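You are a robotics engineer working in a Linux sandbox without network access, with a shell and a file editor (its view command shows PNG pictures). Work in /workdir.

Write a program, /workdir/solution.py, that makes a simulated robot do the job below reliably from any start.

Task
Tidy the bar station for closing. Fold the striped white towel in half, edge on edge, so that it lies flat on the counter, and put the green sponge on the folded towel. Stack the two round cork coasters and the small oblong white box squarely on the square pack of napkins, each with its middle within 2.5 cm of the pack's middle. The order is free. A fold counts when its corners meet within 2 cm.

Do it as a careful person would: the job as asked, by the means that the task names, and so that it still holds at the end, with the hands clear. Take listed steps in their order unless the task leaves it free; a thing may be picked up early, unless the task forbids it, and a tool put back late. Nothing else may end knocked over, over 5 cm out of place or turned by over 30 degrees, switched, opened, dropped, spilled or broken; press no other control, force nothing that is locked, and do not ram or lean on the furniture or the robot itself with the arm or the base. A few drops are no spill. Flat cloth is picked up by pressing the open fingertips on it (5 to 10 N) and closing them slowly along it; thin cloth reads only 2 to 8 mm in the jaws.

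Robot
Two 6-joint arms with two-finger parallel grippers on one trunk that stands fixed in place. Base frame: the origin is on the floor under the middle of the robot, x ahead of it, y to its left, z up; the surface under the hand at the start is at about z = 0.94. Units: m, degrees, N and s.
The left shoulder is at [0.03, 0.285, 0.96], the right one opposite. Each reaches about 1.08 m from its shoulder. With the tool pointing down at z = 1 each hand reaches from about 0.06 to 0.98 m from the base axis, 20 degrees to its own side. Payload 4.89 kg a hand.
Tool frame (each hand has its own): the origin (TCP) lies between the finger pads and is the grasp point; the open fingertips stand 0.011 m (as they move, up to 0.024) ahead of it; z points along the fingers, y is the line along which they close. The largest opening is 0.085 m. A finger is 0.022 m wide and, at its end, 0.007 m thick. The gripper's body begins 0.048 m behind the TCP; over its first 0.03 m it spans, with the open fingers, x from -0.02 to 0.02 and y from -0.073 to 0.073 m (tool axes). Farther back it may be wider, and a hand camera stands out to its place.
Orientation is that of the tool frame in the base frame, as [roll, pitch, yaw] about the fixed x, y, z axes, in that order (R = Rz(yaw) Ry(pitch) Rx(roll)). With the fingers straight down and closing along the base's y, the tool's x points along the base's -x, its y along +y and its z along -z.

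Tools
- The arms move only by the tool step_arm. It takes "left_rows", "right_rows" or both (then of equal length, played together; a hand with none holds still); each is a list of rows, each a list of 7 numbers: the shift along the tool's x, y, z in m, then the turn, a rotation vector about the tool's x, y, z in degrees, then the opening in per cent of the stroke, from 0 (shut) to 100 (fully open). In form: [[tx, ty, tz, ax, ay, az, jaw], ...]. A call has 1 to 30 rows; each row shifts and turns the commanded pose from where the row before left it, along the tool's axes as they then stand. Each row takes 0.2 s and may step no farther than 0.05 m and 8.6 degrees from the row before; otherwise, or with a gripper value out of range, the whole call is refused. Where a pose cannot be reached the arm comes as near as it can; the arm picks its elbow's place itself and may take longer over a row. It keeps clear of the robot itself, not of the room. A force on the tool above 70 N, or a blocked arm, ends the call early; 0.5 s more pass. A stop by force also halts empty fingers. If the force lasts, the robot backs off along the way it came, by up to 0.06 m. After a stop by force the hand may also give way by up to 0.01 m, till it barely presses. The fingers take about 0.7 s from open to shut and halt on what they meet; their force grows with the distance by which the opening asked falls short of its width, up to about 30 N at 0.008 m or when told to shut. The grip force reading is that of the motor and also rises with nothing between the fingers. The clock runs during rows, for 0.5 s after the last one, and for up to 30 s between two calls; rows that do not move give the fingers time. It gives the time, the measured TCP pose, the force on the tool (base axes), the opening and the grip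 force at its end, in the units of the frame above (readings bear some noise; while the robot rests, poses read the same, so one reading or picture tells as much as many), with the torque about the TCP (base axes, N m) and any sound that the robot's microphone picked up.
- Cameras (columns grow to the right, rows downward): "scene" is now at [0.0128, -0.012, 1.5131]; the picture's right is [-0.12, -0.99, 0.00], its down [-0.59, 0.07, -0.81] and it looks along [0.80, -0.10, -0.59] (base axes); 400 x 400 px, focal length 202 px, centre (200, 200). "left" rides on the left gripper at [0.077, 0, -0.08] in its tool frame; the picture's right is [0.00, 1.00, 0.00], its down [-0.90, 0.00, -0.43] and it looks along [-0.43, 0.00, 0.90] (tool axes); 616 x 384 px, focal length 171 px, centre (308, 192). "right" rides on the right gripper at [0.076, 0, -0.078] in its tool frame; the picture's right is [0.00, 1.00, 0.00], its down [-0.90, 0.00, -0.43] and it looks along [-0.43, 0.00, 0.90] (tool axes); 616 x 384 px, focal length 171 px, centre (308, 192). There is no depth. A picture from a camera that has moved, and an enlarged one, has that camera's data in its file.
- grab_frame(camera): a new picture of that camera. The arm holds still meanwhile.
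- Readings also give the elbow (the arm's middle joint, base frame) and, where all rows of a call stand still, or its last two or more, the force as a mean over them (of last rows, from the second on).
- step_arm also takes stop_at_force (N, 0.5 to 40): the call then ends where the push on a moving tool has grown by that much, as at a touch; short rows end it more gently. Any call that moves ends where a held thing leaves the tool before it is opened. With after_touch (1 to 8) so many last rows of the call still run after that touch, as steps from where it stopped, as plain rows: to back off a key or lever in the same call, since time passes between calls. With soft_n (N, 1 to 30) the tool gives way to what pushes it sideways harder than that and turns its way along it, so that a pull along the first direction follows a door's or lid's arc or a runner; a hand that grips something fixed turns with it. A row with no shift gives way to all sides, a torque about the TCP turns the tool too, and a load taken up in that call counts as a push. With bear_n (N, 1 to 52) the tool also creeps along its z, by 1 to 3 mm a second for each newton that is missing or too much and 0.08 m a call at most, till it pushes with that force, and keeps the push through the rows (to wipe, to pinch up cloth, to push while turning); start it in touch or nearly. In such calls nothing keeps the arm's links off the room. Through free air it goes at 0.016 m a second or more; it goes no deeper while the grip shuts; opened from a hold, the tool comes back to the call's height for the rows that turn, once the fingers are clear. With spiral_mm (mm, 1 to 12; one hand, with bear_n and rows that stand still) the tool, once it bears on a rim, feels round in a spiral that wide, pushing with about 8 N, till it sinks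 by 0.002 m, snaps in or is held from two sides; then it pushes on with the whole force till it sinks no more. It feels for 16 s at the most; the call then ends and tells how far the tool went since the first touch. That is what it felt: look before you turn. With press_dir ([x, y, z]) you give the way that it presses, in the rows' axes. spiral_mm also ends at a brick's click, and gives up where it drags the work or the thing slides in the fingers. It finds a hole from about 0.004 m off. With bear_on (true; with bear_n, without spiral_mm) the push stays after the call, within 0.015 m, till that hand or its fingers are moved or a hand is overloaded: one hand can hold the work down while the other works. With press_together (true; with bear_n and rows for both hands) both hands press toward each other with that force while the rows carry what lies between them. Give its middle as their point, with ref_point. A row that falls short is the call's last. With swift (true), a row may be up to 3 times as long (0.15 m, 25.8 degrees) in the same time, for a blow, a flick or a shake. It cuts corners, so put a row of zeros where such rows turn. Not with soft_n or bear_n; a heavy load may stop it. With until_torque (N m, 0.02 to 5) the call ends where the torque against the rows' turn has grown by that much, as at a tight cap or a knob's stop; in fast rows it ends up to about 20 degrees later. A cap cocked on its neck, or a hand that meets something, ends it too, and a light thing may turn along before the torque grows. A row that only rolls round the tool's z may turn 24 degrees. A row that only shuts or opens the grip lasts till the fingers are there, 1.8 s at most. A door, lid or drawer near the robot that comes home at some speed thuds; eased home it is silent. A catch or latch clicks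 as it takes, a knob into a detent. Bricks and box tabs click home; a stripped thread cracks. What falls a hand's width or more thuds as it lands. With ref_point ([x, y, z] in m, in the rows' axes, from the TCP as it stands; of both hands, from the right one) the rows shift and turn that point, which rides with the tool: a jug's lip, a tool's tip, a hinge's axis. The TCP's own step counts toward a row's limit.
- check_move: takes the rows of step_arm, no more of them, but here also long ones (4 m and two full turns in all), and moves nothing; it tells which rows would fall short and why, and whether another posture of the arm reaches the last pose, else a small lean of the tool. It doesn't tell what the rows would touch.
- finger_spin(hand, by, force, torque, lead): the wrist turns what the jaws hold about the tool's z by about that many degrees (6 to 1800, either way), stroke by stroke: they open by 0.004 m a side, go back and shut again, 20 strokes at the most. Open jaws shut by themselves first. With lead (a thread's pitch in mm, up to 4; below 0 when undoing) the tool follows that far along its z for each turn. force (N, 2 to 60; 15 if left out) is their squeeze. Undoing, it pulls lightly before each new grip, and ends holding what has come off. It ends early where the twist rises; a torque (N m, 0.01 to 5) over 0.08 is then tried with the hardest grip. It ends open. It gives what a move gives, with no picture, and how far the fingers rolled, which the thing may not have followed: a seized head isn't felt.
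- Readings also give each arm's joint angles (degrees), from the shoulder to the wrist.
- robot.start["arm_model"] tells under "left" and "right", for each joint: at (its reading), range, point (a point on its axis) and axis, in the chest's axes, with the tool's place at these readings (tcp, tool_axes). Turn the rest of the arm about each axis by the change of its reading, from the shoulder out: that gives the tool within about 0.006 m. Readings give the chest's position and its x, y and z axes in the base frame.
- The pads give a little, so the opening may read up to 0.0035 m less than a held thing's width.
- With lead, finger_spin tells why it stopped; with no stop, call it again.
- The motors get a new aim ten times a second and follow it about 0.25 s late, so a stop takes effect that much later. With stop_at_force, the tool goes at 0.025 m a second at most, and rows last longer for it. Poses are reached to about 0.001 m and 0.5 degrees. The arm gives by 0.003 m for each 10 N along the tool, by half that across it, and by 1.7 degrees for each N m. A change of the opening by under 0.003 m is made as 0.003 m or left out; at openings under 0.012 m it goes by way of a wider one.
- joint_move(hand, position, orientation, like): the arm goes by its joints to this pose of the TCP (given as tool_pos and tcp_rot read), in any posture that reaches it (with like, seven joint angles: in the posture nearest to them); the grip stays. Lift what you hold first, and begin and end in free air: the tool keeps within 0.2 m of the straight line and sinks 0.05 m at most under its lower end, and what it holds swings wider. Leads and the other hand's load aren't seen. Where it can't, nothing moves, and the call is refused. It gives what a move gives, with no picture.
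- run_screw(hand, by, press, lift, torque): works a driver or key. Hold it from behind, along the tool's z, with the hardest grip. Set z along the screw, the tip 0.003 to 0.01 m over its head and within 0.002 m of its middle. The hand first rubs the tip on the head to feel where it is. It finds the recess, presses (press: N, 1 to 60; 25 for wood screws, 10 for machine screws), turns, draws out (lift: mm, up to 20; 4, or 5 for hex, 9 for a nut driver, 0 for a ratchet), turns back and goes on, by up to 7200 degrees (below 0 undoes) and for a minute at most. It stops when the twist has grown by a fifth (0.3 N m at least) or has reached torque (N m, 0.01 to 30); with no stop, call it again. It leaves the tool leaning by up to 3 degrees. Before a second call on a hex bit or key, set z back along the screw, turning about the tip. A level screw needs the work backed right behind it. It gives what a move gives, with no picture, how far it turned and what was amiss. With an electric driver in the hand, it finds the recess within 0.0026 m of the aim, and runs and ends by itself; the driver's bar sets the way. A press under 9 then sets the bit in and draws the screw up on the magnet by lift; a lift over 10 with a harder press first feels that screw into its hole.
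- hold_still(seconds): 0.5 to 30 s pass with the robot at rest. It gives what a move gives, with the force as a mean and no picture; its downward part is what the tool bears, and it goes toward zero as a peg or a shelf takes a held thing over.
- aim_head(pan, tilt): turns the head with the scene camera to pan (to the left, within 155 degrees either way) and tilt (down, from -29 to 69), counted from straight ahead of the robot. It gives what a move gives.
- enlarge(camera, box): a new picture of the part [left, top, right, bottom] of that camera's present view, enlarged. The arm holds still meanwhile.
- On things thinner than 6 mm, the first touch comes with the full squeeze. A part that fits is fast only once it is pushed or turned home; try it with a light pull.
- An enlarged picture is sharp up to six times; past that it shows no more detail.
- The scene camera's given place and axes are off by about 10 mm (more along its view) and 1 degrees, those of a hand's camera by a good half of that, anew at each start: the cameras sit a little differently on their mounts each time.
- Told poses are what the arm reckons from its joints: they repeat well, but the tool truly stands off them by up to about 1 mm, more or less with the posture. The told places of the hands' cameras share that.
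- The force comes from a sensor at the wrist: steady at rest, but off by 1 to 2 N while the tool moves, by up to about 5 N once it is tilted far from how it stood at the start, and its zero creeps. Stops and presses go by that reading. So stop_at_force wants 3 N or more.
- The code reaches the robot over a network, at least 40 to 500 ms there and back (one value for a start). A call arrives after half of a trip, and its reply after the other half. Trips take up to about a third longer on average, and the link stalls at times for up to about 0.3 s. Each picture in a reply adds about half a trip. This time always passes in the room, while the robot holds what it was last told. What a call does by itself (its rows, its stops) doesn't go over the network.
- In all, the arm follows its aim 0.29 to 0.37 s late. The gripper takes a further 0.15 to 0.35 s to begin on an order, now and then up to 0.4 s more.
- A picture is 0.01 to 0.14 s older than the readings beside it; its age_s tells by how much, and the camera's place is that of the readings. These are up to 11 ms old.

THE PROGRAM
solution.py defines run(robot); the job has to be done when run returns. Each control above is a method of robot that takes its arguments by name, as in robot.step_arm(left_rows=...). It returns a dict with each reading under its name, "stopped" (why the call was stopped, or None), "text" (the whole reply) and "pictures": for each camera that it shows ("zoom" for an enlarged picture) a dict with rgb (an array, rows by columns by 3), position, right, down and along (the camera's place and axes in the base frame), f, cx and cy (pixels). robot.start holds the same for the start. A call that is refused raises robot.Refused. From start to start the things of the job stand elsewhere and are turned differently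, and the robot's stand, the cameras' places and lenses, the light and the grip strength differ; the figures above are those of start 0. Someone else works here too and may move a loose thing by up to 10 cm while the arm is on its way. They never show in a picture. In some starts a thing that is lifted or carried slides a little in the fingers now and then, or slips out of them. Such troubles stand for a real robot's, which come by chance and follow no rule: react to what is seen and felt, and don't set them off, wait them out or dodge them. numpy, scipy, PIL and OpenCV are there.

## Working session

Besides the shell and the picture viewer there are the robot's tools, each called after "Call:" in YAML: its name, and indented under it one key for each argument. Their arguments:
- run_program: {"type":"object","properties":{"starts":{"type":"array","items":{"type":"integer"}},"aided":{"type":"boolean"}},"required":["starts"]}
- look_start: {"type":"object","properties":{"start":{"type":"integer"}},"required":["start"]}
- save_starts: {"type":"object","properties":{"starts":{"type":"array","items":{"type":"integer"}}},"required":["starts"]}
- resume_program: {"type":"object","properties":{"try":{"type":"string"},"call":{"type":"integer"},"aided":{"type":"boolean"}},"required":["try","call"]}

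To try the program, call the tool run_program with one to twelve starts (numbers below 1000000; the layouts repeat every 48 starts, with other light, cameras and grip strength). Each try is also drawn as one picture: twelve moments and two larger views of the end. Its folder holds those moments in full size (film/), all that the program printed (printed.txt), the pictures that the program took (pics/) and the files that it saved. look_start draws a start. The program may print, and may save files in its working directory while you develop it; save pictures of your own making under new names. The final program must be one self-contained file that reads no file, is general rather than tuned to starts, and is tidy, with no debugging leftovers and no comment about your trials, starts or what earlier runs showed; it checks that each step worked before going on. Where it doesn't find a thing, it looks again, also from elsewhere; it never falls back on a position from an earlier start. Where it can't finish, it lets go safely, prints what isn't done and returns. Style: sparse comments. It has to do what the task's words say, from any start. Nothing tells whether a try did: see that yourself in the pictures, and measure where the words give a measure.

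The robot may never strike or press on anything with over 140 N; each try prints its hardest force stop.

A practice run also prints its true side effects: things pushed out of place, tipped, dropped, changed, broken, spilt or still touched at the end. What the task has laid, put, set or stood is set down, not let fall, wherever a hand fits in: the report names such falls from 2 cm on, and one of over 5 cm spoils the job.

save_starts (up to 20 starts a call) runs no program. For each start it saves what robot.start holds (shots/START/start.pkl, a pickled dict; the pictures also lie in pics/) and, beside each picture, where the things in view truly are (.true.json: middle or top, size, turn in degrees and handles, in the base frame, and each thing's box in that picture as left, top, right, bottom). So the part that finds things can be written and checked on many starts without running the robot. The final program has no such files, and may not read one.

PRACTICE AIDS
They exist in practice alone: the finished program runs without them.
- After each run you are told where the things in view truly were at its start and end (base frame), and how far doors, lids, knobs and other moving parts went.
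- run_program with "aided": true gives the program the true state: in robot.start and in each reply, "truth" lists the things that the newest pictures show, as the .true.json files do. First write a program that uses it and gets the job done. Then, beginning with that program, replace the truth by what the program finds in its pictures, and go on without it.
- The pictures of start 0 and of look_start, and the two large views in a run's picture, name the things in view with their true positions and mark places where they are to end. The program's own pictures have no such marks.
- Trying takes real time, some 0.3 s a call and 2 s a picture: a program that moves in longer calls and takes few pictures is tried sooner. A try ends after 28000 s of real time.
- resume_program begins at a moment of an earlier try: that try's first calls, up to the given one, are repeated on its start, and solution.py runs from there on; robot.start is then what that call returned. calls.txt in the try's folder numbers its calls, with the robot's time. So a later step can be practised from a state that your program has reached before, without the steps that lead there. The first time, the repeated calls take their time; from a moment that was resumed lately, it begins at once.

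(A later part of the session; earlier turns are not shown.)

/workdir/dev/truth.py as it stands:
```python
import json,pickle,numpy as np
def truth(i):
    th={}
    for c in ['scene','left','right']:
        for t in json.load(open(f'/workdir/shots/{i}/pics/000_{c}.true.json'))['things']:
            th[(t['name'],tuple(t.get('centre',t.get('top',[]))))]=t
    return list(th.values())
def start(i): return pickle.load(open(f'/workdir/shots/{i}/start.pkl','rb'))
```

```bash
cd /workdir/dev; cat p2_vision.py
```

```text
# ---------------------------------------------------------------- vision

class Grid:
    """A raster over the counter whose first index runs along x."""

    def __init__(self, low, high, step):
        self.low, self.step = np.array(low, float), step
        self.xy = np.stack(np.meshgrid(*(np.arange(a, b, step) for a, b in zip(low, high)), indexing="ij"), axis=-1)

    def index(self, points):
        return (np.asarray(points)[..., :2] - self.low) / self.step

    def read(self, raster, points):
        i = np.rint(self.index(points)).astype(int)
        return raster[np.clip(i[..., 0], 0, raster.shape[0] - 1), np.clip(i[..., 1], 0, raster.shape[1] - 1)]


AREA = Grid((0.27, -0.66), (1.26, 0.66), 0.003)


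class Camera:
    """What is learnt about a hand camera: its mounting error and its colour cast."""

    def __init__(self):
        self.error, self.tint = np.zeros(6), np.ones(3, np.float32)

    def balance(self, views):
        """Take the commonest colour of the counter as neutral."""
        rgb = np.vstack([image[valid] for image, valid in (view.flat(AREA, COUNTER) for view in views)])
        grey = rgb.mean(axis=1)
        plain = (grey > np.median(grey)) & (rgb.max(axis=1) < 240) & (np.ptp(rgb, axis=1) < 0.3 * grey)
        colours = rgb[plain] / grey[plain, None]
        tint = np.median(colours, axis=0)
        for _ in range(8):
            tint = np.average(colours, axis=0, weights=np.exp(-(((colours - tint) / 0.03) ** 2).sum(axis=1)))
        self.tint = self.tint * tint.astype(np.float32)


class View:
    """One picture of a hand camera."""

    def __init__(self, picture, camera):
        self.camera, self.rgb = camera, picture["rgb"].astype(np.float32)
        self.told = np.array(picture["position"]), np.array([picture[k] for k in ("right", "down", "along")])
        self.focal, self.centre = picture["f"], np.array([picture["cx"], picture["cy"]]) - 0.5
        self.clear = np.pad(np.ones(np.subtract(self.rgb.shape[:2], 4), np.uint8), 2)

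    def pose(self, error=None):
        error = self.camera.error if error is None else error
        return self.told[0] + error[:3] @ self.told[1], rotation(error[3:]) @ self.told[1]

    def project(self, points):
        position, axes = self.pose()
        local = (points - position) @ axes.T
        return self.centre + self.focal * local[..., :2] / np.maximum(local[..., 2:], 1e-3), local[..., 2]

    def on_plane(self, pixel, z, error=None):
        position, axes = self.pose(error)
        ray = np.append((pixel - self.centre) / self.focal, 1) @ axes
        return (position + ray * (z - position[2]) / ray[2])[:2]

    def blur(self, points):
        """How much of the counter one pixel covers there."""
        position, axes = self.pose()
        d = points - position
        depth = np.maximum(d @ axes[2], 1e-3)
        return np.sqrt(depth ** 3 / np.abs(d[..., 2])) / self.focal + 4e-4 * (np.linalg.norm(d, axis=-1) / d[..., 2]) ** 2

    def hide_hull(self, corners):
        pixels = np.clip(self.project(corners)[0], -3000, 3000).astype(np.int32)
        hull = cv2.convexHull(pixels)
        cv2.fillConvexPoly(self.clear, hull, 0)
        cv2.polylines(self.clear, [hull], True, 0, 9 if self.camera.error.any() else 17)

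    def hide_balls(self, centres, radii):
        position, axes = self.pose()
        pixels = np.dstack(np.meshgrid(*map(np.arange, self.clear.shape[::-1])))
        rays = np.dstack([(pixels - self.centre) / self.focal, np.ones(self.clear.shape)])
        rays /= np.linalg.norm(rays, axis=-1, keepdims=True)
        for centre, radius in zip((centres - position) @ axes.T, radii + 0.012):
            self.clear[rays @ centre > np.sqrt(max(centre @ centre - radius ** 2, 0))] = 0

    def flat(self, grid, z):
        """The picture as seen from above on the plane z, and where it is valid."""
        points = np.dstack([grid.xy, np.full(grid.xy.shape[:2], z)])
        pixels, depth = self.project(points)
        pixels = np.clip(pixels, -10, 3000).astype(np.float32)
        d = self.pose()[0] - points
        valid = (cv2.remap(self.clear, pixels, None, cv2.INTER_NEAREST) > 0) & (depth > 0.02)
        valid &= d[..., 2] > 0.4 * np.linalg.norm(d, axis=-1)
        return cv2.remap(self.rgb, pixels, None, cv2.INTER_LINEAR, borderMode=cv2.BORDER_REPLICATE) / self.camera.tint, valid


def likeness(kind, rgb):
    """How much each pixel's colour is that of the kind of thing, from 0 to about 1."""
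    r, g, b = np.moveaxis(rgb, -1, 0)
    total = r + g + b + 30
    if kind == "coaster":
        return np.clip((r - b) / total / 0.14, 0, 1) * np.clip((g / (r + 1) - 0.58) / 0.1, 0, 1) * np.clip(total / 250, 0, 1)
    if kind == "sponge":
        return np.clip((g - np.maximum(r, b)) / total / 0.11, 0, 1)
    return np.minimum(np.minimum(r, g), b) / 200


def warmth(rgb):
    """Near 1 on the towel's warm white, low on steel, glare, dark things and strong colours."""
    r, g, b = np.moveaxis(cv2.GaussianBlur(rgb, (0, 0), 1), -1, 0)
    return np.clip(((r + g) / 2 - b) / (0.07 * g + 1), 0, g / 180) * (np.ptp([r, g, b], axis=0) < 0.2 * g)


def mosaic(views, z, feature, rank=0.3, grid=AREA):
    """A low quantile of the feature over the views: glare moves from view to view and drops out."""
    layers = []
    for view in views:
        rgb, valid = view.flat(grid, z)
        layers.append(np.where(valid, feature(rgb), np.inf))
    layers = np.sort(layers, axis=0)
    count = np.isfinite(layers).sum(axis=0)
    picked = np.take_along_axis(layers, (rank * np.maximum(count - 1, 0) + 0.5).astype(int)[None], axis=0)[0]
    return np.where(count > 0, picked, 0).astype(np.float32), count


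def turns(kind):
    return {"coaster": [0], "pack": range(0, 90, 10)}.get(kind, range(0, 180, 10))


def candidates(views, kind, foot, allowed):
    """Places where a patch of the thing's shape and colour stands out, best first."""
    image, count = mosaic(views, foot + SIZE[kind][2], lambda rgb: likeness(kind, rgb))
    image = cv2.GaussianBlur(image, (0, 0), 1)
    near = Grid((-0.081, -0.081), (0.082, 0.082), AREA.step).xy
    scores = []
    for yaw in turns(kind):
        outside = Thing(kind, np.zeros(2), yaw).outside(near)
        inner, ring = (outside < -0.003) & (outside > -0.016), (outside > 0.003) & (outside < 0.018)
        sectors = np.rint(np.degrees(np.arctan2(near[..., 1], near[..., 0])) / 90 - yaw / 90) % 4
        steps = [cv2.filter2D(image, -1, (inner & q) / (inner & q).sum() - (ring & q) / (ring & q).sum())
                 for q in (sectors == k for k in range(4))]
        scores.append(np.mean(steps, axis=0) + np.min(steps, axis=0))
    best, which = np.max(scores, axis=0), np.argmax(scores, axis=0)
    best[(count == 0) | ~allowed] = 0
    peaks = np.argwhere((best == ndimage.maximum_filter(best, 13)) & (best > 0.12))
    peaks = sorted(map(tuple, peaks), key=lambda i: -best[i])[:5]
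    return [Thing(kind, AREA.xy[i], turns(kind)[which[i]], foot) for i in peaks]


def fit(view, thing, reach, covers=()):
    """Fit the thing's outline in one view; gives the fitted thing and how well its edges show, or None."""
    white = thing.kind not in ("coaster", "sponge")
    camera = view.pose()[0]
    margin = 1.5 * thing.radius + reach + 0.05
    grid = Grid(thing.xy - margin, thing.xy + margin, 0.001)
    rgb, valid = view.flat(grid, thing.top)
    if not grid.read(ndimage.maximum_filter(valid[::4, ::4], 25).repeat(4, 0).repeat(4, 1), thing.xy):
        return None
    for cover in covers:
        for z in (cover.foot, cover.top):
            valid &= cover.outside(camera[:2] + (grid.xy - camera[:2]) * (camera[2] - z) / (camera[2] - thing.top)) > 0.003
    image = cv2.GaussianBlur(likeness(thing.kind, rgb), (0, 0), 1.2)
    span = int(reach / grid.step)
    shifts = np.moveaxis(np.mgrid[-span:span + 1, -span:span + 1], 0, -1)[:, :, None] * grid.step
    tries = [0] if thing.kind == "coaster" else np.arange(-3, 4) * (4 if reach > 0.008 else 1.5)
    scores = []
    for turn in tries:
        points, normals = replace(thing, yaw=thing.yaw + turn).outline()
        if not white:
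            facing = ((camera[:2] - points) * normals).sum(axis=1) > 0
            points[facing] += (camera[:2] - points[facing]) * (thing.top - thing.foot) / (camera[2] - thing.foot)
        inner, outer = (points + shifts + side * 0.002 * normals for side in (-1, 1))
        seen = grid.read(valid, inner) & grid.read(valid, outer)
        step = grid.read(image, inner) - grid.read(image, outer)
        edge = np.abs(step) / (np.abs(step) + 0.15) * np.where(step > 0, 1, 0.6 * white)
        if white:
            deep = grid.read(image, points + shifts - 0.005 * normals)
            uneven = np.abs(deep - np.median(deep, axis=-1, keepdims=True))
            edge = edge - 0.7 * uneven / (uneven + 0.4)
        share = seen.mean(axis=-1)
        needed = 0.25 if covers else 0.7 if white else 0.6
        scores.append(np.where(share >= needed, (edge * seen).mean(axis=-1) / np.maximum(share, 0.01), -1))
    scores = np.array(scores)
    k, i, j = np.unravel_index(scores.argmax(), scores.shape)
    if scores[k, i, j] < 0 or scores[k, max(i - 1, 0):i + 2, max(j - 1, 0):j + 2].min() == -1:
        return None
    weight = np.maximum(scores - 0.95 * scores[k, i, j], 0)
    k_mean, i_mean, j_mean = ndimage.center_of_mass(weight)
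    moved = replace(thing, xy=thing.xy + (np.array([i_mean, j_mean]) - span) * grid.step,
                    yaw=thing.yaw + np.interp(k_mean, range(len(tries)), tries))
    return moved, float(scores[k, i, j])


def refine(views, thing, reach=0.014, covers=()):
    """Agree the thing's place among the views; gives it, its support and the single fits."""
    fits = [(view, *found) for view in views if (found := fit(view, thing, reach, covers))]
    if not fits:
        return thing, 0.0, []
    xy, yaw = np.array([f[1].xy for f in fits]), np.array([f[1].yaw for f in fits])
    score = np.array([f[2] for f in fits]) + 1e-6
    sharp = np.array([1 / (f[0].blur(at(thing.xy, thing.top)) + 0.001) for f in fits])
    weight = score ** 3 * sharp ** 2
    agree = 1 / (1 + (np.linalg.norm(xy[:, None] - xy, axis=-1) / (0.6 * reach)) ** 4)
    weight *= agree[np.argmax(agree @ weight)]
    thing = replace(thing, xy=np.average(xy, axis=0, weights=weight), yaw=np.average(yaw, weights=weight))
    return thing, float(np.average(score, weights=sharp * (0.1 + score))), fits


def disc(radius, grid):
    return cv2.getStructuringElement(cv2.MORPH_ELLIPSE, (2 * round(radius / grid.step) + 1,) * 2)


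def cloth_outline(views, others, expected=None):
    """Edge points of the largest warm white patch, or None. What no view shows is taken to be as expected."""
    grid = Grid(AREA.low, AREA.xy[-1, -1], 0.002)
    image, count = mosaic(views, COUNTER + 0.002, warmth, 0.5, grid)
    for thing in others:
        image[thing.outside(grid.xy) < 0.002] = 0
    level = max(0.5, cv2.blur(image, disc(0.04, grid).shape).max())
    if expected:
        image[(count == 0) & (expected.outside(grid.xy) < 0)] = level
    mask = cv2.morphologyEx((image > 0.57 * level).astype(np.uint8), cv2.MORPH_OPEN, disc(0.0015, grid))
    mask = cv2.morphologyEx(mask, cv2.MORPH_CLOSE, disc(0.008, grid))
    core = cv2.morphologyEx(mask, cv2.MORPH_OPEN, disc(0.03, grid))
    mask &= cv2.dilate(core, disc(0.016, grid))
    contours = cv2.findContours(mask, cv2.RETR_EXTERNAL, cv2.CHAIN_APPROX_NONE)[0]
    return grid.low + max(contours, key=cv2.contourArea)[:, 0, ::-1] * grid.step if contours else None


def quadrangle(points):
    """The four corners of an outline, in order round it."""
    turn = spin(cv2.minAreaRect(points.astype(np.float32))[2])
    corners = []
    for signs in ((1, 1), (-1, 1), (-1, -1), (1, -1)):
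        local = points @ turn * signs
        near = local[np.linalg.norm(local - local[local.sum(axis=1).argmax()], axis=1) < 0.025]
        corners.append(turn @ (np.quantile(near, 0.75, axis=0) * signs))
    return np.array(corners)


def clutter_map(views, things):
    """Where something other than the job's things stands: dense edges or strong colour in most views."""
    def busy(rgb):
        grey = rgb.mean(axis=2) + 25
        edges = cv2.morphologyEx(np.log(grey), cv2.MORPH_GRADIENT, np.ones((3, 3)))
        return edges + np.maximum(np.ptp(rgb, axis=2) / grey - 0.15, 0)

    free = np.min([thing.outside(AREA.xy) for thing in things], axis=0) > 0.01
    mask = (mosaic(views, COUNTER + 0.015, busy, 0.2)[0] > 0.19) & free
    mask = ndimage.binary_fill_holes(cv2.morphologyEx(mask.astype(np.uint8), cv2.MORPH_CLOSE, disc(0.009, AREA))) & free
    core = cv2.morphologyEx(mask.astype(np.uint8), cv2.MORPH_OPEN, disc(0.027, AREA))
    return mask & (cv2.dilate(core, disc(0.009, AREA)) > 0)


def calibrate(marks, cameras):
    """Set the cameras' mounting errors so that all views agree on the marks, each a thing with its fits."""
    sights = [(k, view, view.project(at(found.xy, found.top))[0], found.top, score ** 2 / view.blur(at(found.xy, found.top)))
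              for k, (_, fits) in enumerate(marks) for view, found, score in fits if score > 0.3]
    spread = np.tile([0.004, 0.004, 0.004, 0.5, 0.5, 0.5], 2)

    def misfit(x):
        errors, places = dict(zip(cameras, (x[:12] * spread).reshape(2, 6))), x[12:].reshape(-1, 2) / 100
        return np.concatenate([x[:12]] + [3 * weight * (view.on_plane(pixel, z, errors[view.camera]) - places[k])
                                          for k, view, pixel, z, weight in sights])

    x = np.concatenate([np.concatenate([c.error for c in cameras]) / spread] + [thing.xy * 100 for thing, _ in marks])
    x = optimize.least_squares(misfit, x, loss="soft_l1", max_nfev=25).x
    for camera, error in zip(cameras, (x[:12] * spread).reshape(2, 6)):
        camera.error = error
```

```bash
cd /workdir/dev; cat p3_plan.py
```

```text
# ---------------------------------------------------------------- planning

FAIR, DEAR = 4.0, 8.0
PUSH_GAP = 0.006
PINCH_JAW, PINCH_INSET, PINCH_BIAS = 32, 0.023, 0.0025
# The hanging towel's way down, as (draw toward the robot, height of the fingertips).
LAY = ((0, 0.145), (0.005, 0.135), (0.08, 0.105), (0.13, 0.06), (0.165, 0.012))
PINCH_TWIST = 0
TIP = np.array([0, 0, tip_length(0)])
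SHUT_FINGERS = finger_edges(0, np.arange(0, 0.045, 0.001))


def standing(R, jaw, anchor, xy, z):
    """The pose that has the tool point `anchor` over xy and its lowest fingertip at z."""
    return Pose(at(xy - (R @ anchor)[:2], z - (finger_edges(jaw) @ R[2]).min()), R, jaw)


def beside(thing, R, way, foot_gap):
    """Shut fingers that just meet the thing's side when they move along `way` toward its middle."""
    height = SHUT_FINGERS @ R[2]
    points = SHUT_FINGERS[height < height.min() + thing.top - thing.foot - foot_gap]
    ahead = points @ R[:2].T @ way
    lead = np.average(points, axis=0, weights=np.maximum(ahead - ahead.max() + 0.002, 0))
    ray = thing.xy - np.arange(0.02, 0.07, 0.0005)[:, None] * way
    rim = ray[np.abs(thing.outside(ray)).argmin()]
    return standing(R, 0, lead, rim - way * (ahead.max() - lead @ R[:2].T @ way), thing.foot + foot_gap)


def rim_holds(coaster):
    """Ways to clamp a coaster between the shut fingers of both hands, each with its cost."""
    for axis, lean in itertools.product(range(30, 151, 10), (0, 8, 15, 21, 26, 31, 36, 41)):
        line = heading(axis)
        hold = {}
        for hand in HANDS:
            way = -SIDE[hand] * line
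            hold[hand] = beside(coaster, rotation(at(-lean * line)) @ attitude(bearing(way), 2.5 * way), way, 0.0005)
        yield lean / 80 + ((axis - 90) / 60) ** 2, hold


def side_holds(thing):
    """Ways to grip a block across its width with one hand, each with its cost."""
    jaw = 100 * (thing.size[1] - (0.015 if thing.kind == "sponge" else 0)) / STROKE
    anchor = np.array([0, 0, tip_length(jaw) - 0.01])
    for hand, flip, skew, lean, offset in itertools.product(HANDS, (0, 180), (0, 9, -9, 18, -18),
                                                            (0, 12, -12, 22, -22, 30, -30, 37, -37, 43, -43, 48, -48),
                                                            (0, 0.012, 0.022)):
        line = heading(thing.yaw + skew)
        xy = thing.xy - np.copysign(offset, lean) * heading(thing.yaw)
        pose = standing(attitude(thing.yaw + skew + flip, lean * line), jaw, anchor, xy, thing.foot + 0.005)
        yield (lean / 60) ** 2 + (skew / 22) ** 2 + (offset / 0.03) ** 2 + abs(lean) / 200, {hand: pose}


def aligned(thing, hold):
    """The block as it lies once the jaws have squared it."""
    yaw = yaw_and_lean(next(iter(hold.values())).R)[0]
    return replace(thing, yaw=thing.yaw + wrap(yaw - thing.yaw, 180))


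def loosened(hold, gap=0.009):
    """The hold as it stands before it takes the thing."""
    if len(hold) == 1:
        return with_jaw(hold, 100)
    line = unit(at(hold["left"].p - hold["right"].p))
    return {hand: pose.shifted(SIDE[hand] * gap * line) for hand, pose in hold.items()}


class Scene:
    """What stands on the counter, and plans that keep within reach and clear of it."""

    def __init__(self, arms, things, clutter):
        self.arms, self.things = arms, things
        self.room = (ndimage.distance_transform_edt(~clutter) - ndimage.distance_transform_edt(clutter)) * AREA.step
        rims = np.rint(AREA.index(np.vstack([thing.outline()[0] for thing in things.values()]))).astype(np.int32)
        known = cv2.fillConvexPoly(np.zeros(clutter.shape, np.uint8), cv2.convexHull(rims[:, ::-1].copy()), 1)
        self.inside = (ndimage.distance_transform_edt(known) - ndimage.distance_transform_edt(1 - known)) * AREA.step

    def others(self, *names):
        return [thing for name, thing in self.things.items() if name not in names]

    def obstacles(self, name, thing):
        """The other things, but for those on which the thing lies."""
        return [other for other in self.others(name) if other.top > thing.foot + 0.002 or other.outside(thing.xy) > 0]

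    def cost(self, hold, others):
        """How awkward the poses are: infinite out of reach or in a collision, high close to clutter."""
        total = 0.0
        for hand, pose in hold.items():
            slack, roll, _ = self.arms[hand].solve(pose)
            if slack < 0.005 or abs(roll) > 171 or self.arms[hand].solve(pose.back(0.03))[0] < 0.002:
                return np.inf
            total += 0.4 * np.exp(-slack / 0.015) + 0.3 * (roll / 170) ** 2
        balls = [self.arms[hand].spheres(pose) for hand, pose in hold.items()]
        gaps = []
        if len(balls) == 2:
            (a, ra), (b, rb) = balls
            gaps.append((np.linalg.norm(a[:, None] - b, axis=-1) - ra[:, None] - rb).min())
        for pose, (centres, radii) in zip(hold.values(), balls):
            gaps.append((centres[:, 2] - radii).min() - COUNTER)
            skin = pose.place(np.vstack([finger_edges(pose.jaw, (0, 0.01, 0.02)), *gripper_parts(pose.jaw)]))
            points, size = np.vstack([skin, centres]), np.concatenate([np.zeros(len(skin)), radii])
            gaps += [(np.maximum(thing.outside(points), points[:, 2] - thing.top) - size).min() for thing in others]
            clutter = (np.maximum(AREA.read(self.room, points), points[:, 2] - COUNTER - 0.045) - size).min()
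            total += np.logaddexp(0, (0.006 - clutter) / 0.003) / 2
            # Clutter may be tall, so the arm keeps over the part of the counter that the job takes up.
            astray = np.minimum(-AREA.read(self.inside, centres), 0.2 - 3 * AREA.read(self.room, centres))
            total += 70 * max(astray.max() - 0.05, 0) ** 2
        return np.inf if min(gaps) < 0.002 else total + np.exp(-np.array(gaps) / 0.004).sum()

    def carrier(self, name, goals, base=(), thing=None):
        """A function that gives, for a place of the thing, the cheapest (cost, hold, goal) to bring it to a goal."""
        thing = thing or self.things[name]
        others = self.obstacles(name, thing)
        holds = sorted((rim_holds if thing.kind == "coaster" else side_holds)(thing), key=lambda option: option[0])
        beyond, endings = self.others(name, *base), {}

        def ending(hold):
            gripped = thing if thing.kind == "coaster" else aligned(thing, hold)
            options = [(np.inf, None)]
            for price, goal in goals:
                turn = self.turn(hold, gripped, goal)
                price += (turn / 150) ** 2
                if price < min(option[0] for option in options):
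                    goal = replace(goal, yaw=gripped.yaw + turn)
                    options.append((price + self.cost(loosened(carried(hold, gripped, goal)), beyond), goal))
            return min(options, key=lambda option: option[0])

        def plan(xy, limit=DEAR):
            best = limit, None, None
            for k, (price, hold) in enumerate(holds):
                if price >= best[0]:
                    break
                if price + endings.get(k, (0,))[0] >= best[0]:
                    continue
                there = shifted(hold, at(xy - thing.xy))
                price += self.cost(loosened(there), others)
                if price < best[0] and np.isfinite(self.cost(there, ())):
                    if k not in endings:
                        endings[k] = ending(hold)
                    if price + endings[k][0] < best[0]:
                        best = price + endings[k][0], there, endings[k][1]
            return best if best[1] else None

        return plan

    def turn(self, hold, thing, goal):
        """The turn from the thing's yaw to the goal's that stays within the range of the last joint."""
        turn = wrap(goal.yaw - thing.yaw)
        if len(hold) == 2:
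            return turn
        (hand, pose), = hold.items()
        roll = self.arms[hand].solve(carried(hold, thing, goal)[hand])[1] - self.arms[hand].solve(pose)[1]
        return roll + wrap(turn - roll)

    def clearance(self, points, others):
        """Free distance round points on the counter."""
        return np.min([AREA.read(self.room, points)] + [thing.outside(points) for thing in others], axis=0)

    def spots(self, name):
        """Free places on the known counter, nearest to the middle of the reach first."""
        points = AREA.xy[::10, ::10].reshape(-1, 2)
        free = np.minimum(self.clearance(points, self.others(name)), AREA.read(self.inside, points) + 0.03)
        keep = free > self.things[name].radius + 0.01
        return points[keep][np.argsort(np.linalg.norm(points[keep] - (0.72, 0), axis=1) - 3 * np.minimum(free[keep], 0.1))]

    def pusher(self, name, xy, way, length):
        """The cheapest (cost, hold) that pushes the thing from xy along `way`."""
        thing, others, best = replace(self.things[name], xy=xy), self.others(name), (DEAR, None)
        for lean, aside, hand in itertools.product((0, 15, 25, 33, 39, 44, 48), (0, 25, -25, 45, -45), HANDS):
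            arm, price = self.arms[hand], (lean / 50) ** 2 + (aside / 100) ** 2
            slant = lean * spin(aside) @ arm.outward(xy)
            probe = standing(attitude(0, slant), 0, TIP, xy - 0.04 * way, COUNTER)
            if price >= best[0] or (aside and not lean) or arm.solve(probe)[0] < 0:
                continue
            for quarter in (90, 270, 0, 180):
                hold = {hand: beside(thing, attitude(bearing(way) + quarter, slant), way, 0.001 if thing.kind == "coaster" else 0.006)}
                worst = price + 0.1 * (quarter % 180 == 0)
                for distance in (-PUSH_GAP, length):
                    worst += self.cost(shifted(hold, at(distance * way)), others) / 2 if worst < best[0] else 0
                if worst < best[0] and arm.spheres(hold[hand])[0][0, 2] > thing.top + 0.03:
                    best = worst, hold
        return best

    def push_plan(self, name, plan):
        """The first of the cheapest pushes after which `plan` finds a way: (hold, way, length), or None."""
        thing, others = self.things[name], self.others(name)
        near = sorted(self.spots(name), key=lambda xy: norm(xy - thing.xy))
        havens = np.array(list(itertools.islice((xy for xy in near if plan(xy, FAIR / 2)), 6)))
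        queue, seen, ticket = [], set(), itertools.count()

        def add(spent, xy, first, move=None):
            rest = 45 * np.linalg.norm(havens - xy, axis=1).min()
            heapq.heappush(queue, (spent + rest, next(ticket), spent, xy, first, move))

        if len(havens):
            add(0, thing.xy, None)
        while queue and len(seen) < 60:
            *_, spent, xy, first, move = heapq.heappop(queue)
            cell = tuple(np.rint(xy / 0.015))
            if cell in seen:
                continue
            if move:
                price, hold = self.pusher(name, *move)
                if hold:
                    add(spent + price, xy, first or (hold, *move[1:]))
                continue
            seen.add(cell)
            if first and plan(xy, FAIR):
                return first
            for way, length in itertools.product(heading(np.arange(0, 360, 15)).T, (0.035, 0.06, 0.09)):
                track = xy + np.linspace(0, length, 6)[:, None] * way
                free = self.clearance(track, others) - thing.half[0], AREA.read(self.inside, track) - thing.half[1] + 0.025
                if all(f.min() >= min(0.008, f[0] - 0.003) for f in free):
                    add(spent + 1, track[-1], first, (xy, way, length))
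        return None

    def relay(self, name, goals, base):
        """A carry to a free place from which the thing can be brought to a goal: (cost, hold, goal), or None."""
        thing = self.things[name]
        for xy, yaw in itertools.product(self.spots(name)[:24:4], (0, 30, -30, 90)):
            halt = replace(thing, xy=xy, yaw=yaw, foot=COUNTER)
            if self.carrier(name, goals, base, halt)(xy, FAIR):
                if found := self.carrier(name, [(0, halt), (0, replace(halt, yaw=yaw + 180))])(thing.xy):
                    return found
        return None

    def raised(self, hold, thing, others):
        """The hold lifted just so far that the hands and the thing in them pass over what stands near."""
        balls = [self.arms[hand].spheres(pose) for hand, pose in hold.items()]
        rim = thing.outline(3)[0]
        points = np.vstack([np.column_stack([rim, np.full(len(rim), thing.foot)])]
                           + [pose.place(np.vstack(gripper_parts(pose.jaw))) for pose in hold.values()]
                           + [centres - UP * radii[:, None] for centres, radii in balls])
        ridges = [(other.top + 0.013, other.outside(points)) for other in others]
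        ridges.append((COUNTER + 0.05, AREA.read(self.room, points)))
        lift = max((top - 0.5 * np.maximum(distance - 0.03, 0) - points[:, 2]).max() for top, distance in ridges)
        return shifted(hold, UP * max(lift, COUNTER + 0.024 - thing.foot))

    def middle_line(self, corners):
        """The places of the two pinches on the towel's line of folding, and the direction across that line."""
        sides = [(a + b - c - d, spin(90) @ unit(b - a + c - d)) for a, b, c, d in (np.roll(corners, k, axis=0) for k in (0, 1))]
        span, line = max(sides, key=lambda side: abs(side[1][1]))
        line = spin(PINCH_TWIST) @ line * np.sign(line[1])
        across, reach = spin(-90) @ line, abs(span @ line) / 4 - PINCH_INSET
        return {hand: corners.mean(axis=0) + SIDE[hand] * reach * line + PINCH_BIAS * across for hand in HANDS}, across

    def pull_plan(self, corners):
        """A drag by the near hem that brings the towel's middle within easy reach: (hold, shift), or None."""
        places, across = self.middle_line(corners)
        line, others = spin(90) @ across, self.others("towel")
        rim = np.vstack([np.linspace(a, b, 30) for a, b in zip(corners, np.roll(corners, 1, axis=0))])
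        hem = sorted(sorted(corners, key=lambda xy: xy @ across)[:2], key=lambda xy: -xy @ line)
        inward = -np.sign(corners[:, 1].mean()) * line

        def strain(shift):
            poses = {hand: standing(attitude(0), 0, TIP, xy + shift, COUNTER) for hand, xy in places.items()}
            return max(0.03 - min(self.arms[hand].solve(pose)[0] for hand, pose in poses.items()), 0) + 0.05 * norm(shift)

        shifts = [aside * inward - back * across for back in np.arange(0, 0.2, 0.01) for aside in np.arange(0, 0.11, 0.01)]
        for shift in sorted((shift for shift in shifts if strain(shift) < strain(np.zeros(2)) - 0.012), key=strain):
            free = [self.clearance(rim + t * shift, others).min() for t in np.linspace(0, 1, 8)]
            if min(free) < min(0.01, free[0]):
                continue
            hold = {}
            for hand, corner in zip(HANDS, hem):
                xy, yaw = corner + 0.03 * across - SIDE[hand] * 0.04 * line, bearing(-SIDE[hand] * line)
                poses = [standing(attitude(yaw, lean * self.arms[hand].outward(xy)), 0, TIP, xy, COUNTER) for lean in range(0, 40, 5)]
                hold[hand] = next((pose for pose in poses if self.arms[hand].solve(pose)[0] > 0.012), poses[-1])
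            if self.cost(hold, others) + self.cost(shifted(hold, at(shift)), others) < DEAR:
                return hold, shift
        return None

    def pinch_plan(self, corners):
        """Poses that pinch the towel at both ends of its middle line, as upright as the reach allows."""
        places, across = self.middle_line(corners)
        hold = {}
        for hand, xy in places.items():
            options = []
            for skew, lean in itertools.product(range(0, 61, 10), range(0, 41, 5)):
                yaw = bearing(across) - SIDE[hand] * (90 - skew)
                pose = standing(attitude(yaw, lean * heading(yaw)), PINCH_JAW + 0.8 * lean, TIP, xy, COUNTER)
                options.append((skew / 40 + lean / 40 + self.cost({hand: pose}, self.others("towel")), pose))
            hold[hand] = min(options, key=lambda option: option[0])[1]
        if not np.isfinite(self.cost(hold, self.others("towel"))):
            raise Trouble("the towel is out of reach")
        return hold

    def lay_plan(self, corners):
        """The holds by which the pinched towel is raised till it hangs double and is drawn down toward the robot."""
        places, across = self.middle_line(corners)
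        options = []
        for lean, ahead in itertools.product((22, 29, 36, 12), (0.07, 0.035, 0, -0.03)):
            way = [{hand: standing(attitude(bearing(across) - SIDE[hand] * 90, lean * across), 0, TIP,
                                   xy + (ahead - draw) * across, COUNTER + height) for hand, xy in places.items()}
                   for draw, height in LAY]
            price = abs(lean - 22) / 20 + np.interp(ahead, (-0.03, 0.035, 0.07), (5, 0.2, 0))
            options.append((price + sum(self.cost(way[k], self.others("towel")) for k in (0, -1)), way))
        price, way = min(options, key=lambda option: option[0])
        if not np.isfinite(price):
            raise Trouble("there is no room to lay the towel down")
        return way
```

```bash
cd /workdir/dev; cat p4_rig.py; cat dbg.py; cat lib.py
```

```text
# ---------------------------------------------------------------- motion

AIRY = COUNTER + 0.135


class Rig:
    """The robot, moved by poses in the base frame. A hold is a dict of poses by hand."""

    def __init__(self, robot):
        self.robot, self.state = robot, robot.start
        self.arms = {hand: Arm(robot.start, hand) for hand in HANDS}
        self.cameras = {hand: Camera() for hand in HANDS}
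        self.jaw = dict.fromkeys(HANDS, 100.0)

    def pose(self, hand):
        R = Rotation.from_euler("xyz", self.state[hand + "_tcp_rot"], degrees=True).as_matrix()
        return Pose(np.array(self.state[hand + "_tool_pos"]), R, self.jaw[hand])

    def now(self, hands=HANDS):
        return {hand: self.pose(hand) for hand in hands}

    def width(self, hand):
        return self.state[hand + "_grip_width"]

    def clamp_force(self):
        """The mean push on the two tools toward their cameras' side."""
        return np.mean([self.pose(hand).R[:, 0] @ self.state[hand + "_force"] for hand in HANDS])

    def within(self, hold):
        """The hold, drawn toward the robot as far as the reach demands."""
        for hand in list(hold) * 4:
            lack = 0.004 - self.arms[hand].solve(hold[hand])[0]
            if lack > 0:
                hold = shifted(hold, -at(lack * self.arms[hand].outward(hold[hand].p)))
        return hold

    def between(self, hand, a, b):
        """A function for the poses from a to b, and the angle turned; the last joint never passes its stop."""
        (yaw, lean), (yaw_b, lean_b) = yaw_and_lean(a.R), yaw_and_lean(b.R)
        roll = self.arms[hand].solve(b)[1] - self.arms[hand].solve(a)[1]
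        turn = roll + wrap(yaw_b - yaw - roll)

        def pose(t):
            return Pose(a.p + t * (b.p - a.p), attitude(yaw + t * turn, lean + t * (lean_b - lean)), a.jaw + t * (b.jaw - a.jaw))

        return pose, abs(turn) + norm(lean_b - lean)

    def path(self, *holds, step=0.036, least=1):
        path, last = [], self.now(holds[0])
        for hold in holds:
            legs = {hand: self.between(hand, last[hand], hold[hand]) for hand in hold}
            count = int(np.ceil(max(least, *(max(norm(hold[h].p - last[h].p) / step, legs[h][1] / 8) for h in hold))))
            path += [{hand: legs[hand][0](k / count) for hand in hold} for k in range(1, count + 1)]
            last = hold
        return path

    def play(self, path, **options):
        """Run through the holds, one a row; gives why the robot stopped early, or None."""
        rows = {}
        for hand in path[0]:
            poses = [self.pose(hand)] + [hold[hand] for hold in path]
            rows[hand] = np.array([[*(a.R.T @ (b.p - a.p)), *rotation_vector(a.R.T @ b.R), np.clip(b.jaw, 0, 100)]
                                   for a, b in zip(poses, poses[1:])]).tolist()
        for k in range(0, len(path), 30):
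            try:
                self.state = self.robot.step_arm(**{hand + "_rows": rows[hand][k:k + 30] for hand in rows}, **options)
            except self.robot.Refused as refusal:
                raise Trouble(f"a move was refused: {refusal}")
            self.jaw.update({hand: rows[hand][k:k + 30][-1][6] for hand in rows})
            if self.state["stopped"]:
                return self.state["stopped"]
        return None

    def miss(self, hold):
        return max(norm(self.pose(hand).p - pose.p) for hand, pose in hold.items())

    def follow(self, path, **options):
        stopped = self.play(path + path[-1:], **options)
        if stopped or self.miss(path[-1]) > 0.012:
            raise Trouble(f"a move fell short: {stopped or 'the pose was not reached'}")

    def move(self, *holds, step=0.036, least=1, **options):
        self.follow(self.path(*holds, step=step, least=least), **options)

    def feel(self, hold, force=4):
        """Go slowly until something is touched; gives the distance left."""
        self.play(self.path(hold, step=0.004), stop_at_force=force)
        return self.miss(hold)

    def touch_down(self, hold, depth):
        """Lower one hand after the other till it touches; gives the greatest height left above the hold."""
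        for hand, pose in hold.items():
            self.feel({hand: pose.shifted(-depth * UP)})
        return max(self.pose(hand).p[2] - pose.p[2] for hand, pose in hold.items())

    def grip(self, hands, jaw, rows=4):
        self.play([with_jaw(self.now(hands), jaw)] * rows)

    def travel(self, hold):
        """Go through free air, above all that stands on the counter; a hand that is not named parks."""
        idle = {hand: self.parked(hand) for hand in HANDS if hand not in hold}
        idle = {hand: pose for hand, pose in idle.items() if self.miss({hand: pose}) > 0.02}
        hold = {hand: self.within({hand: pose})[hand] for hand, pose in {**hold, **idle}.items()}
        stages = [hold]
        if self.miss(hold) > 0.05 or any(self.between(h, self.pose(h), hold[h])[1] > 15 for h in hold):
            stages[:0] = [{hand: pose.shifted(UP * max(0, AIRY - pose.lowest)) for hand, pose in end.items()}
                          for end in (self.now(hold), hold)]
        path = [{hand: self.within({hand: pose})[hand] for hand, pose in stage.items()} for stage in self.path(*stages)]
        if idle and len(idle) < len(hold) and min(map(self.apart, path)) < 0.03:
            self.travel({**self.now(), **idle})
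            return self.travel({hand: pose for hand, pose in hold.items() if hand not in idle})
        self.follow(path)

    def apart(self, hold):
        (a, ra), (b, rb) = (self.arms[hand].spheres(hold[hand]) for hand in HANDS)
        return (np.linalg.norm(a[:, None] - b, axis=-1) - ra[:, None] - rb).min()

    def parked(self, hand):
        return Pose(np.array([0.36, SIDE[hand] * 0.4, 1.2]), attitude(0))

    def view(self, hand, picture, load=None):
        view, pose = View(picture, self.cameras[hand]), self.pose(hand)
        for part in gripper_parts(min(100, 100 * self.width(hand) / STROKE)):
            view.hide_hull(pose.place(part))
        view.hide_balls(*self.arms[OTHER[hand]].spheres(self.pose(OTHER[hand])))
        if load:
            view.hide_hull(np.array([at(xy, z) for xy in load.outline()[0] for z in (load.foot, load.top)]))
        return view

    def look(self, hands=HANDS, load=None):
        return [self.view(hand, self.robot.grab_frame(camera=hand)["pictures"][hand], load) for hand in hands]


# ======== debug harness
import pickle, time
np.set_printoptions(precision=4, suppress=True, linewidth=200)
_LOG = open("log.txt", "w"); _PICS = []; _TRUTH = {}; _SEEN = {}
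_TN = {'coaster': 'coaster', 'napkin pack': 'pack', 'cocktail pick box': 'box', 'sponge': 'sponge', 'bar towel': 'towel'}
def L(*a):
    print(*a, file=_LOG, flush=True)
def _fmt(v):
    return np.array2string(np.asarray(v, float), precision=3, separator=',', suppress_small=True).replace(' ', '')
class _Bot:
    def __init__(s, r): s.r = r; s.start = r.start; s.Refused = r.Refused; s.n = 0; s.st = r.start
    def __getattr__(s, name):
        def call(**k):
            t = time.time(); o = getattr(s.r, name)(**k); s.n += 1
            if 'left_tool_pos' in o: s.st = o
            if name == 'grab_frame':
                for x in o.get('truth') or []:
                    if x['name'] in _TN:
                        c = np.array(x['centre']); seen = _SEEN.setdefault(x['name'], [])
                        if seen and min(norm(c - q) for q in seen[-4:]) > 0.008: L(f"  ** #{s.n} {x['name']} now at {x['centre']} tilt {x.get('tilt')}")
                        if not seen or min(norm(c - q) for q in seen[-4:]) > 0.008: seen.append(c)
                    if x['name'] in _TN: _TRUTH.setdefault((s.n, _TN[x['name']]), []).append(x)
                _PICS.append(dict(n=s.n, hand=k['camera'], pic={a: b for a, b in o['pictures'][k['camera']].items() if a != 'rgb'}, state={a: b for a, b in s.st.items() if a not in ('pictures', 'text', 'arm_model', 'truth')}))
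            elif name == 'step_arm':
                hs = [h for h in HANDS if h + '_rows' in k]
                L(f"  #{s.n} t={o['time']:.0f} {time.time()-t:.0f}s n={len(k[hs[0]+'_rows'])}", *[f"{a}={b}" for a, b in k.items() if 'rows' not in a],
                  *[f"{h[0]}{_fmt(o[h+'_tool_pos'])} F{_fmt(o[h+'_force'])} w{o[h+'_grip_width']*1000:.1f} g{o[h+'_grasp_force']:.0f}" for h in hs], ('STOP ' + o['stopped'][:90]) if o['stopped'] else '')
            return o
        return call
def _last(kind):
    ks = [k for k in _TRUTH if k[1] == kind]
    return _TRUTH[max(ks)] if ks else []
def _wrap(cls, name, after=None):
    f = getattr(cls, name)
    def g(self, *a, **k):
        L(name, *[x for x in a if isinstance(x, str)])
        try: r = f(self, *a, **k)
        except Trouble as t:
            L('  TROUBLE in', name, t); raise
        if after: after(self, r, *a)
        return r
    setattr(cls, name, g)
def _spot(self, r, name, *a):
    t = self.things[name]; T = _last(t.kind)
    e = min(T, key=lambda x: norm(np.array(x['centre'][:2]) - t.xy)) if T else None
    L(f"  -> {r} {_fmt(t.xy)} yaw {t.yaw:.0f} foot {t.foot:.3f}", f"true {e['centre']} tilt {e.get('tilt')} err {norm(np.array(e['centre'][:2]) - t.xy)*1000:.1f}" if e else '')
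def _towel(self, r, *a):
    T = _last('towel')
    L('  -> corners', _fmt(self.corners).replace('\n', ''), _fmt(self.things['towel'].size[:2]), *([T[0]['own_corners'], T[0]['top_z']] if T else []))
for _n in ('survey', 'fold', 'drag', 'pinch', 'lay', 'bring', 'push', 'take', 'ferry', 'set_down', 'release', 'find', 'let_go', 'lay_sponge', 'pile', 'smooth', 'review'):
    if hasattr(Job, _n): _wrap(Job, _n)
_wrap(Job, 'holding', lambda self, r: L('  ->', r, f"{self.rig.clamp_force() - self.load.rest:.1f}", [np.round(np.hstack(yaw_and_lean(p.R))) for p in self.load.hold.values()][0]))
_wrap(Job, 'spot', _spot); _wrap(Job, 'see_towel', _towel)
_refine = refine
def refine(views, thing, reach=0.014, *a):
    r = _refine(views, thing, reach, *a)
    if len(views) < 5: L(f"     refine {thing.kind} {_fmt(r[0].xy)} r{reach} {r[1]:.2f} n{len(r[2])}")
    return r
_run = run
def run(robot):
    try: _run(_Bot(robot))
    finally: pickle.dump(_PICS, open('pics.pkl', 'wb'))
import pickle,glob,json,warnings,time
for f in ('p1_core','p2_vision','p3_plan','p4_rig','p5_job'): exec(compile(open(f'/workdir/dev/{f}.py').read(),f'/workdir/dev/{f}.py','exec'))
from truth import truth,start
np.set_printoptions(precision=4,suppress=True,linewidth=170)
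NAMES={'coaster':'coaster','napkin pack':'pack','cocktail pick box':'box','sponge':'sponge'}
def pose_of(st,h): return Pose(np.array(st[h+'_tool_pos']),Rotation.from_euler('xyz',st[h+'_tcp_rot'],degrees=True).as_matrix())
def mkviews(s,L):
    S=start(s); arms={h:Arm(S,h) for h in HANDS}; errors={h:Camera() for h in HANDS}; V=[]
    for l in L:
        h=l['hand']; v=View(l['pic'],errors[h]); P=pose_of(l['state'],h)
        for part in gripper_parts(min(100,l['state'][h+'_grip_width']/STROKE*100)): v.hide_hull(P.place(part))
        v.hide_balls(*arms[OTHER[h]].spheres(pose_of(l['state'],OTHER[h])))
        V.append(v)
    for c in errors.values(): c.balance([v for v in V if v.camera is c])
    return V,errors
def true_things(T):
    out=[]
    for t in T:
        if t['name'] in NAMES:
            k=NAMES[t['name']]
            if k=='sponge':
                c=np.array(t['corners'])[:,:2]; e=max(c[1]-c[0],c[2]-c[1],key=norm); yaw=bearing(e)
            else: yaw=t['yaw']+(90 if k=='box' else 0)
            out.append(Thing(k,np.array(t['centre'][:2]),yaw))
    return out
def true_towel(T): return np.array([t for t in T if t['name']=='bar towel'][0]['corners'])[:,:2]
SURV=(0,10,25,23,3,8,16,30,33,36,46,5)
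def survey(s): return mkviews(s,pickle.load(open(f'/workdir/runs/010_start{s}/survey.pkl','rb')))
def calsurvey(s):
    V,cams=survey(s); T=true_things(truth(s))
    if s==23: T.append(Thing('sponge',np.array([1.03,0.385]),0))
    for c,e in zip(cams.values(),pickle.load(open(f'/workdir/dev/cal{s}.pkl','rb'))): c.error=e
    return V,T
class FakeRobot:
    def __init__(s,st): s.start=st
def runviews(run,ns=None):
    """views of a run, by call number"""
    d=glob.glob(f'/workdir/runs/{run}*')[0]; P=pickle.load(open(d+'/pics.pkl','rb')); rig=Rig(FakeRobot(start(0))); out={}
    F=sorted((f for f in glob.glob(d+'/pics/*.png') if '/000_' not in f),key=lambda f:int(f.split('/')[-1].split('_')[0]))
    for l,f in zip(P,F):
        if ns and l['n'] not in ns: continue
        f=[f]
        rig.state=l['state']; out[l['n']]=rig.view(l['hand'],dict(l['pic'],rgb=cv2.imread(f[0])[...,::-1]))
    return out
def showviews(V,cols=2,out='/workdir/m1.png',mask=True):
    ims=[]
    for v in V:
        im=v.rgb.copy()
        if mask: im[cv2.morphologyEx(v.clear,cv2.MORPH_GRADIENT,np.ones((2,2)))>0]=[255,0,0]
        ims.append(im)
    while len(ims)%cols: ims.append(ims[0]*0)
    cv2.imwrite(out,np.vstack([np.hstack(ims[k:k+cols]) for k in range(0,len(ims),cols)])[...,::-1].clip(0,255).astype('u1'))
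```

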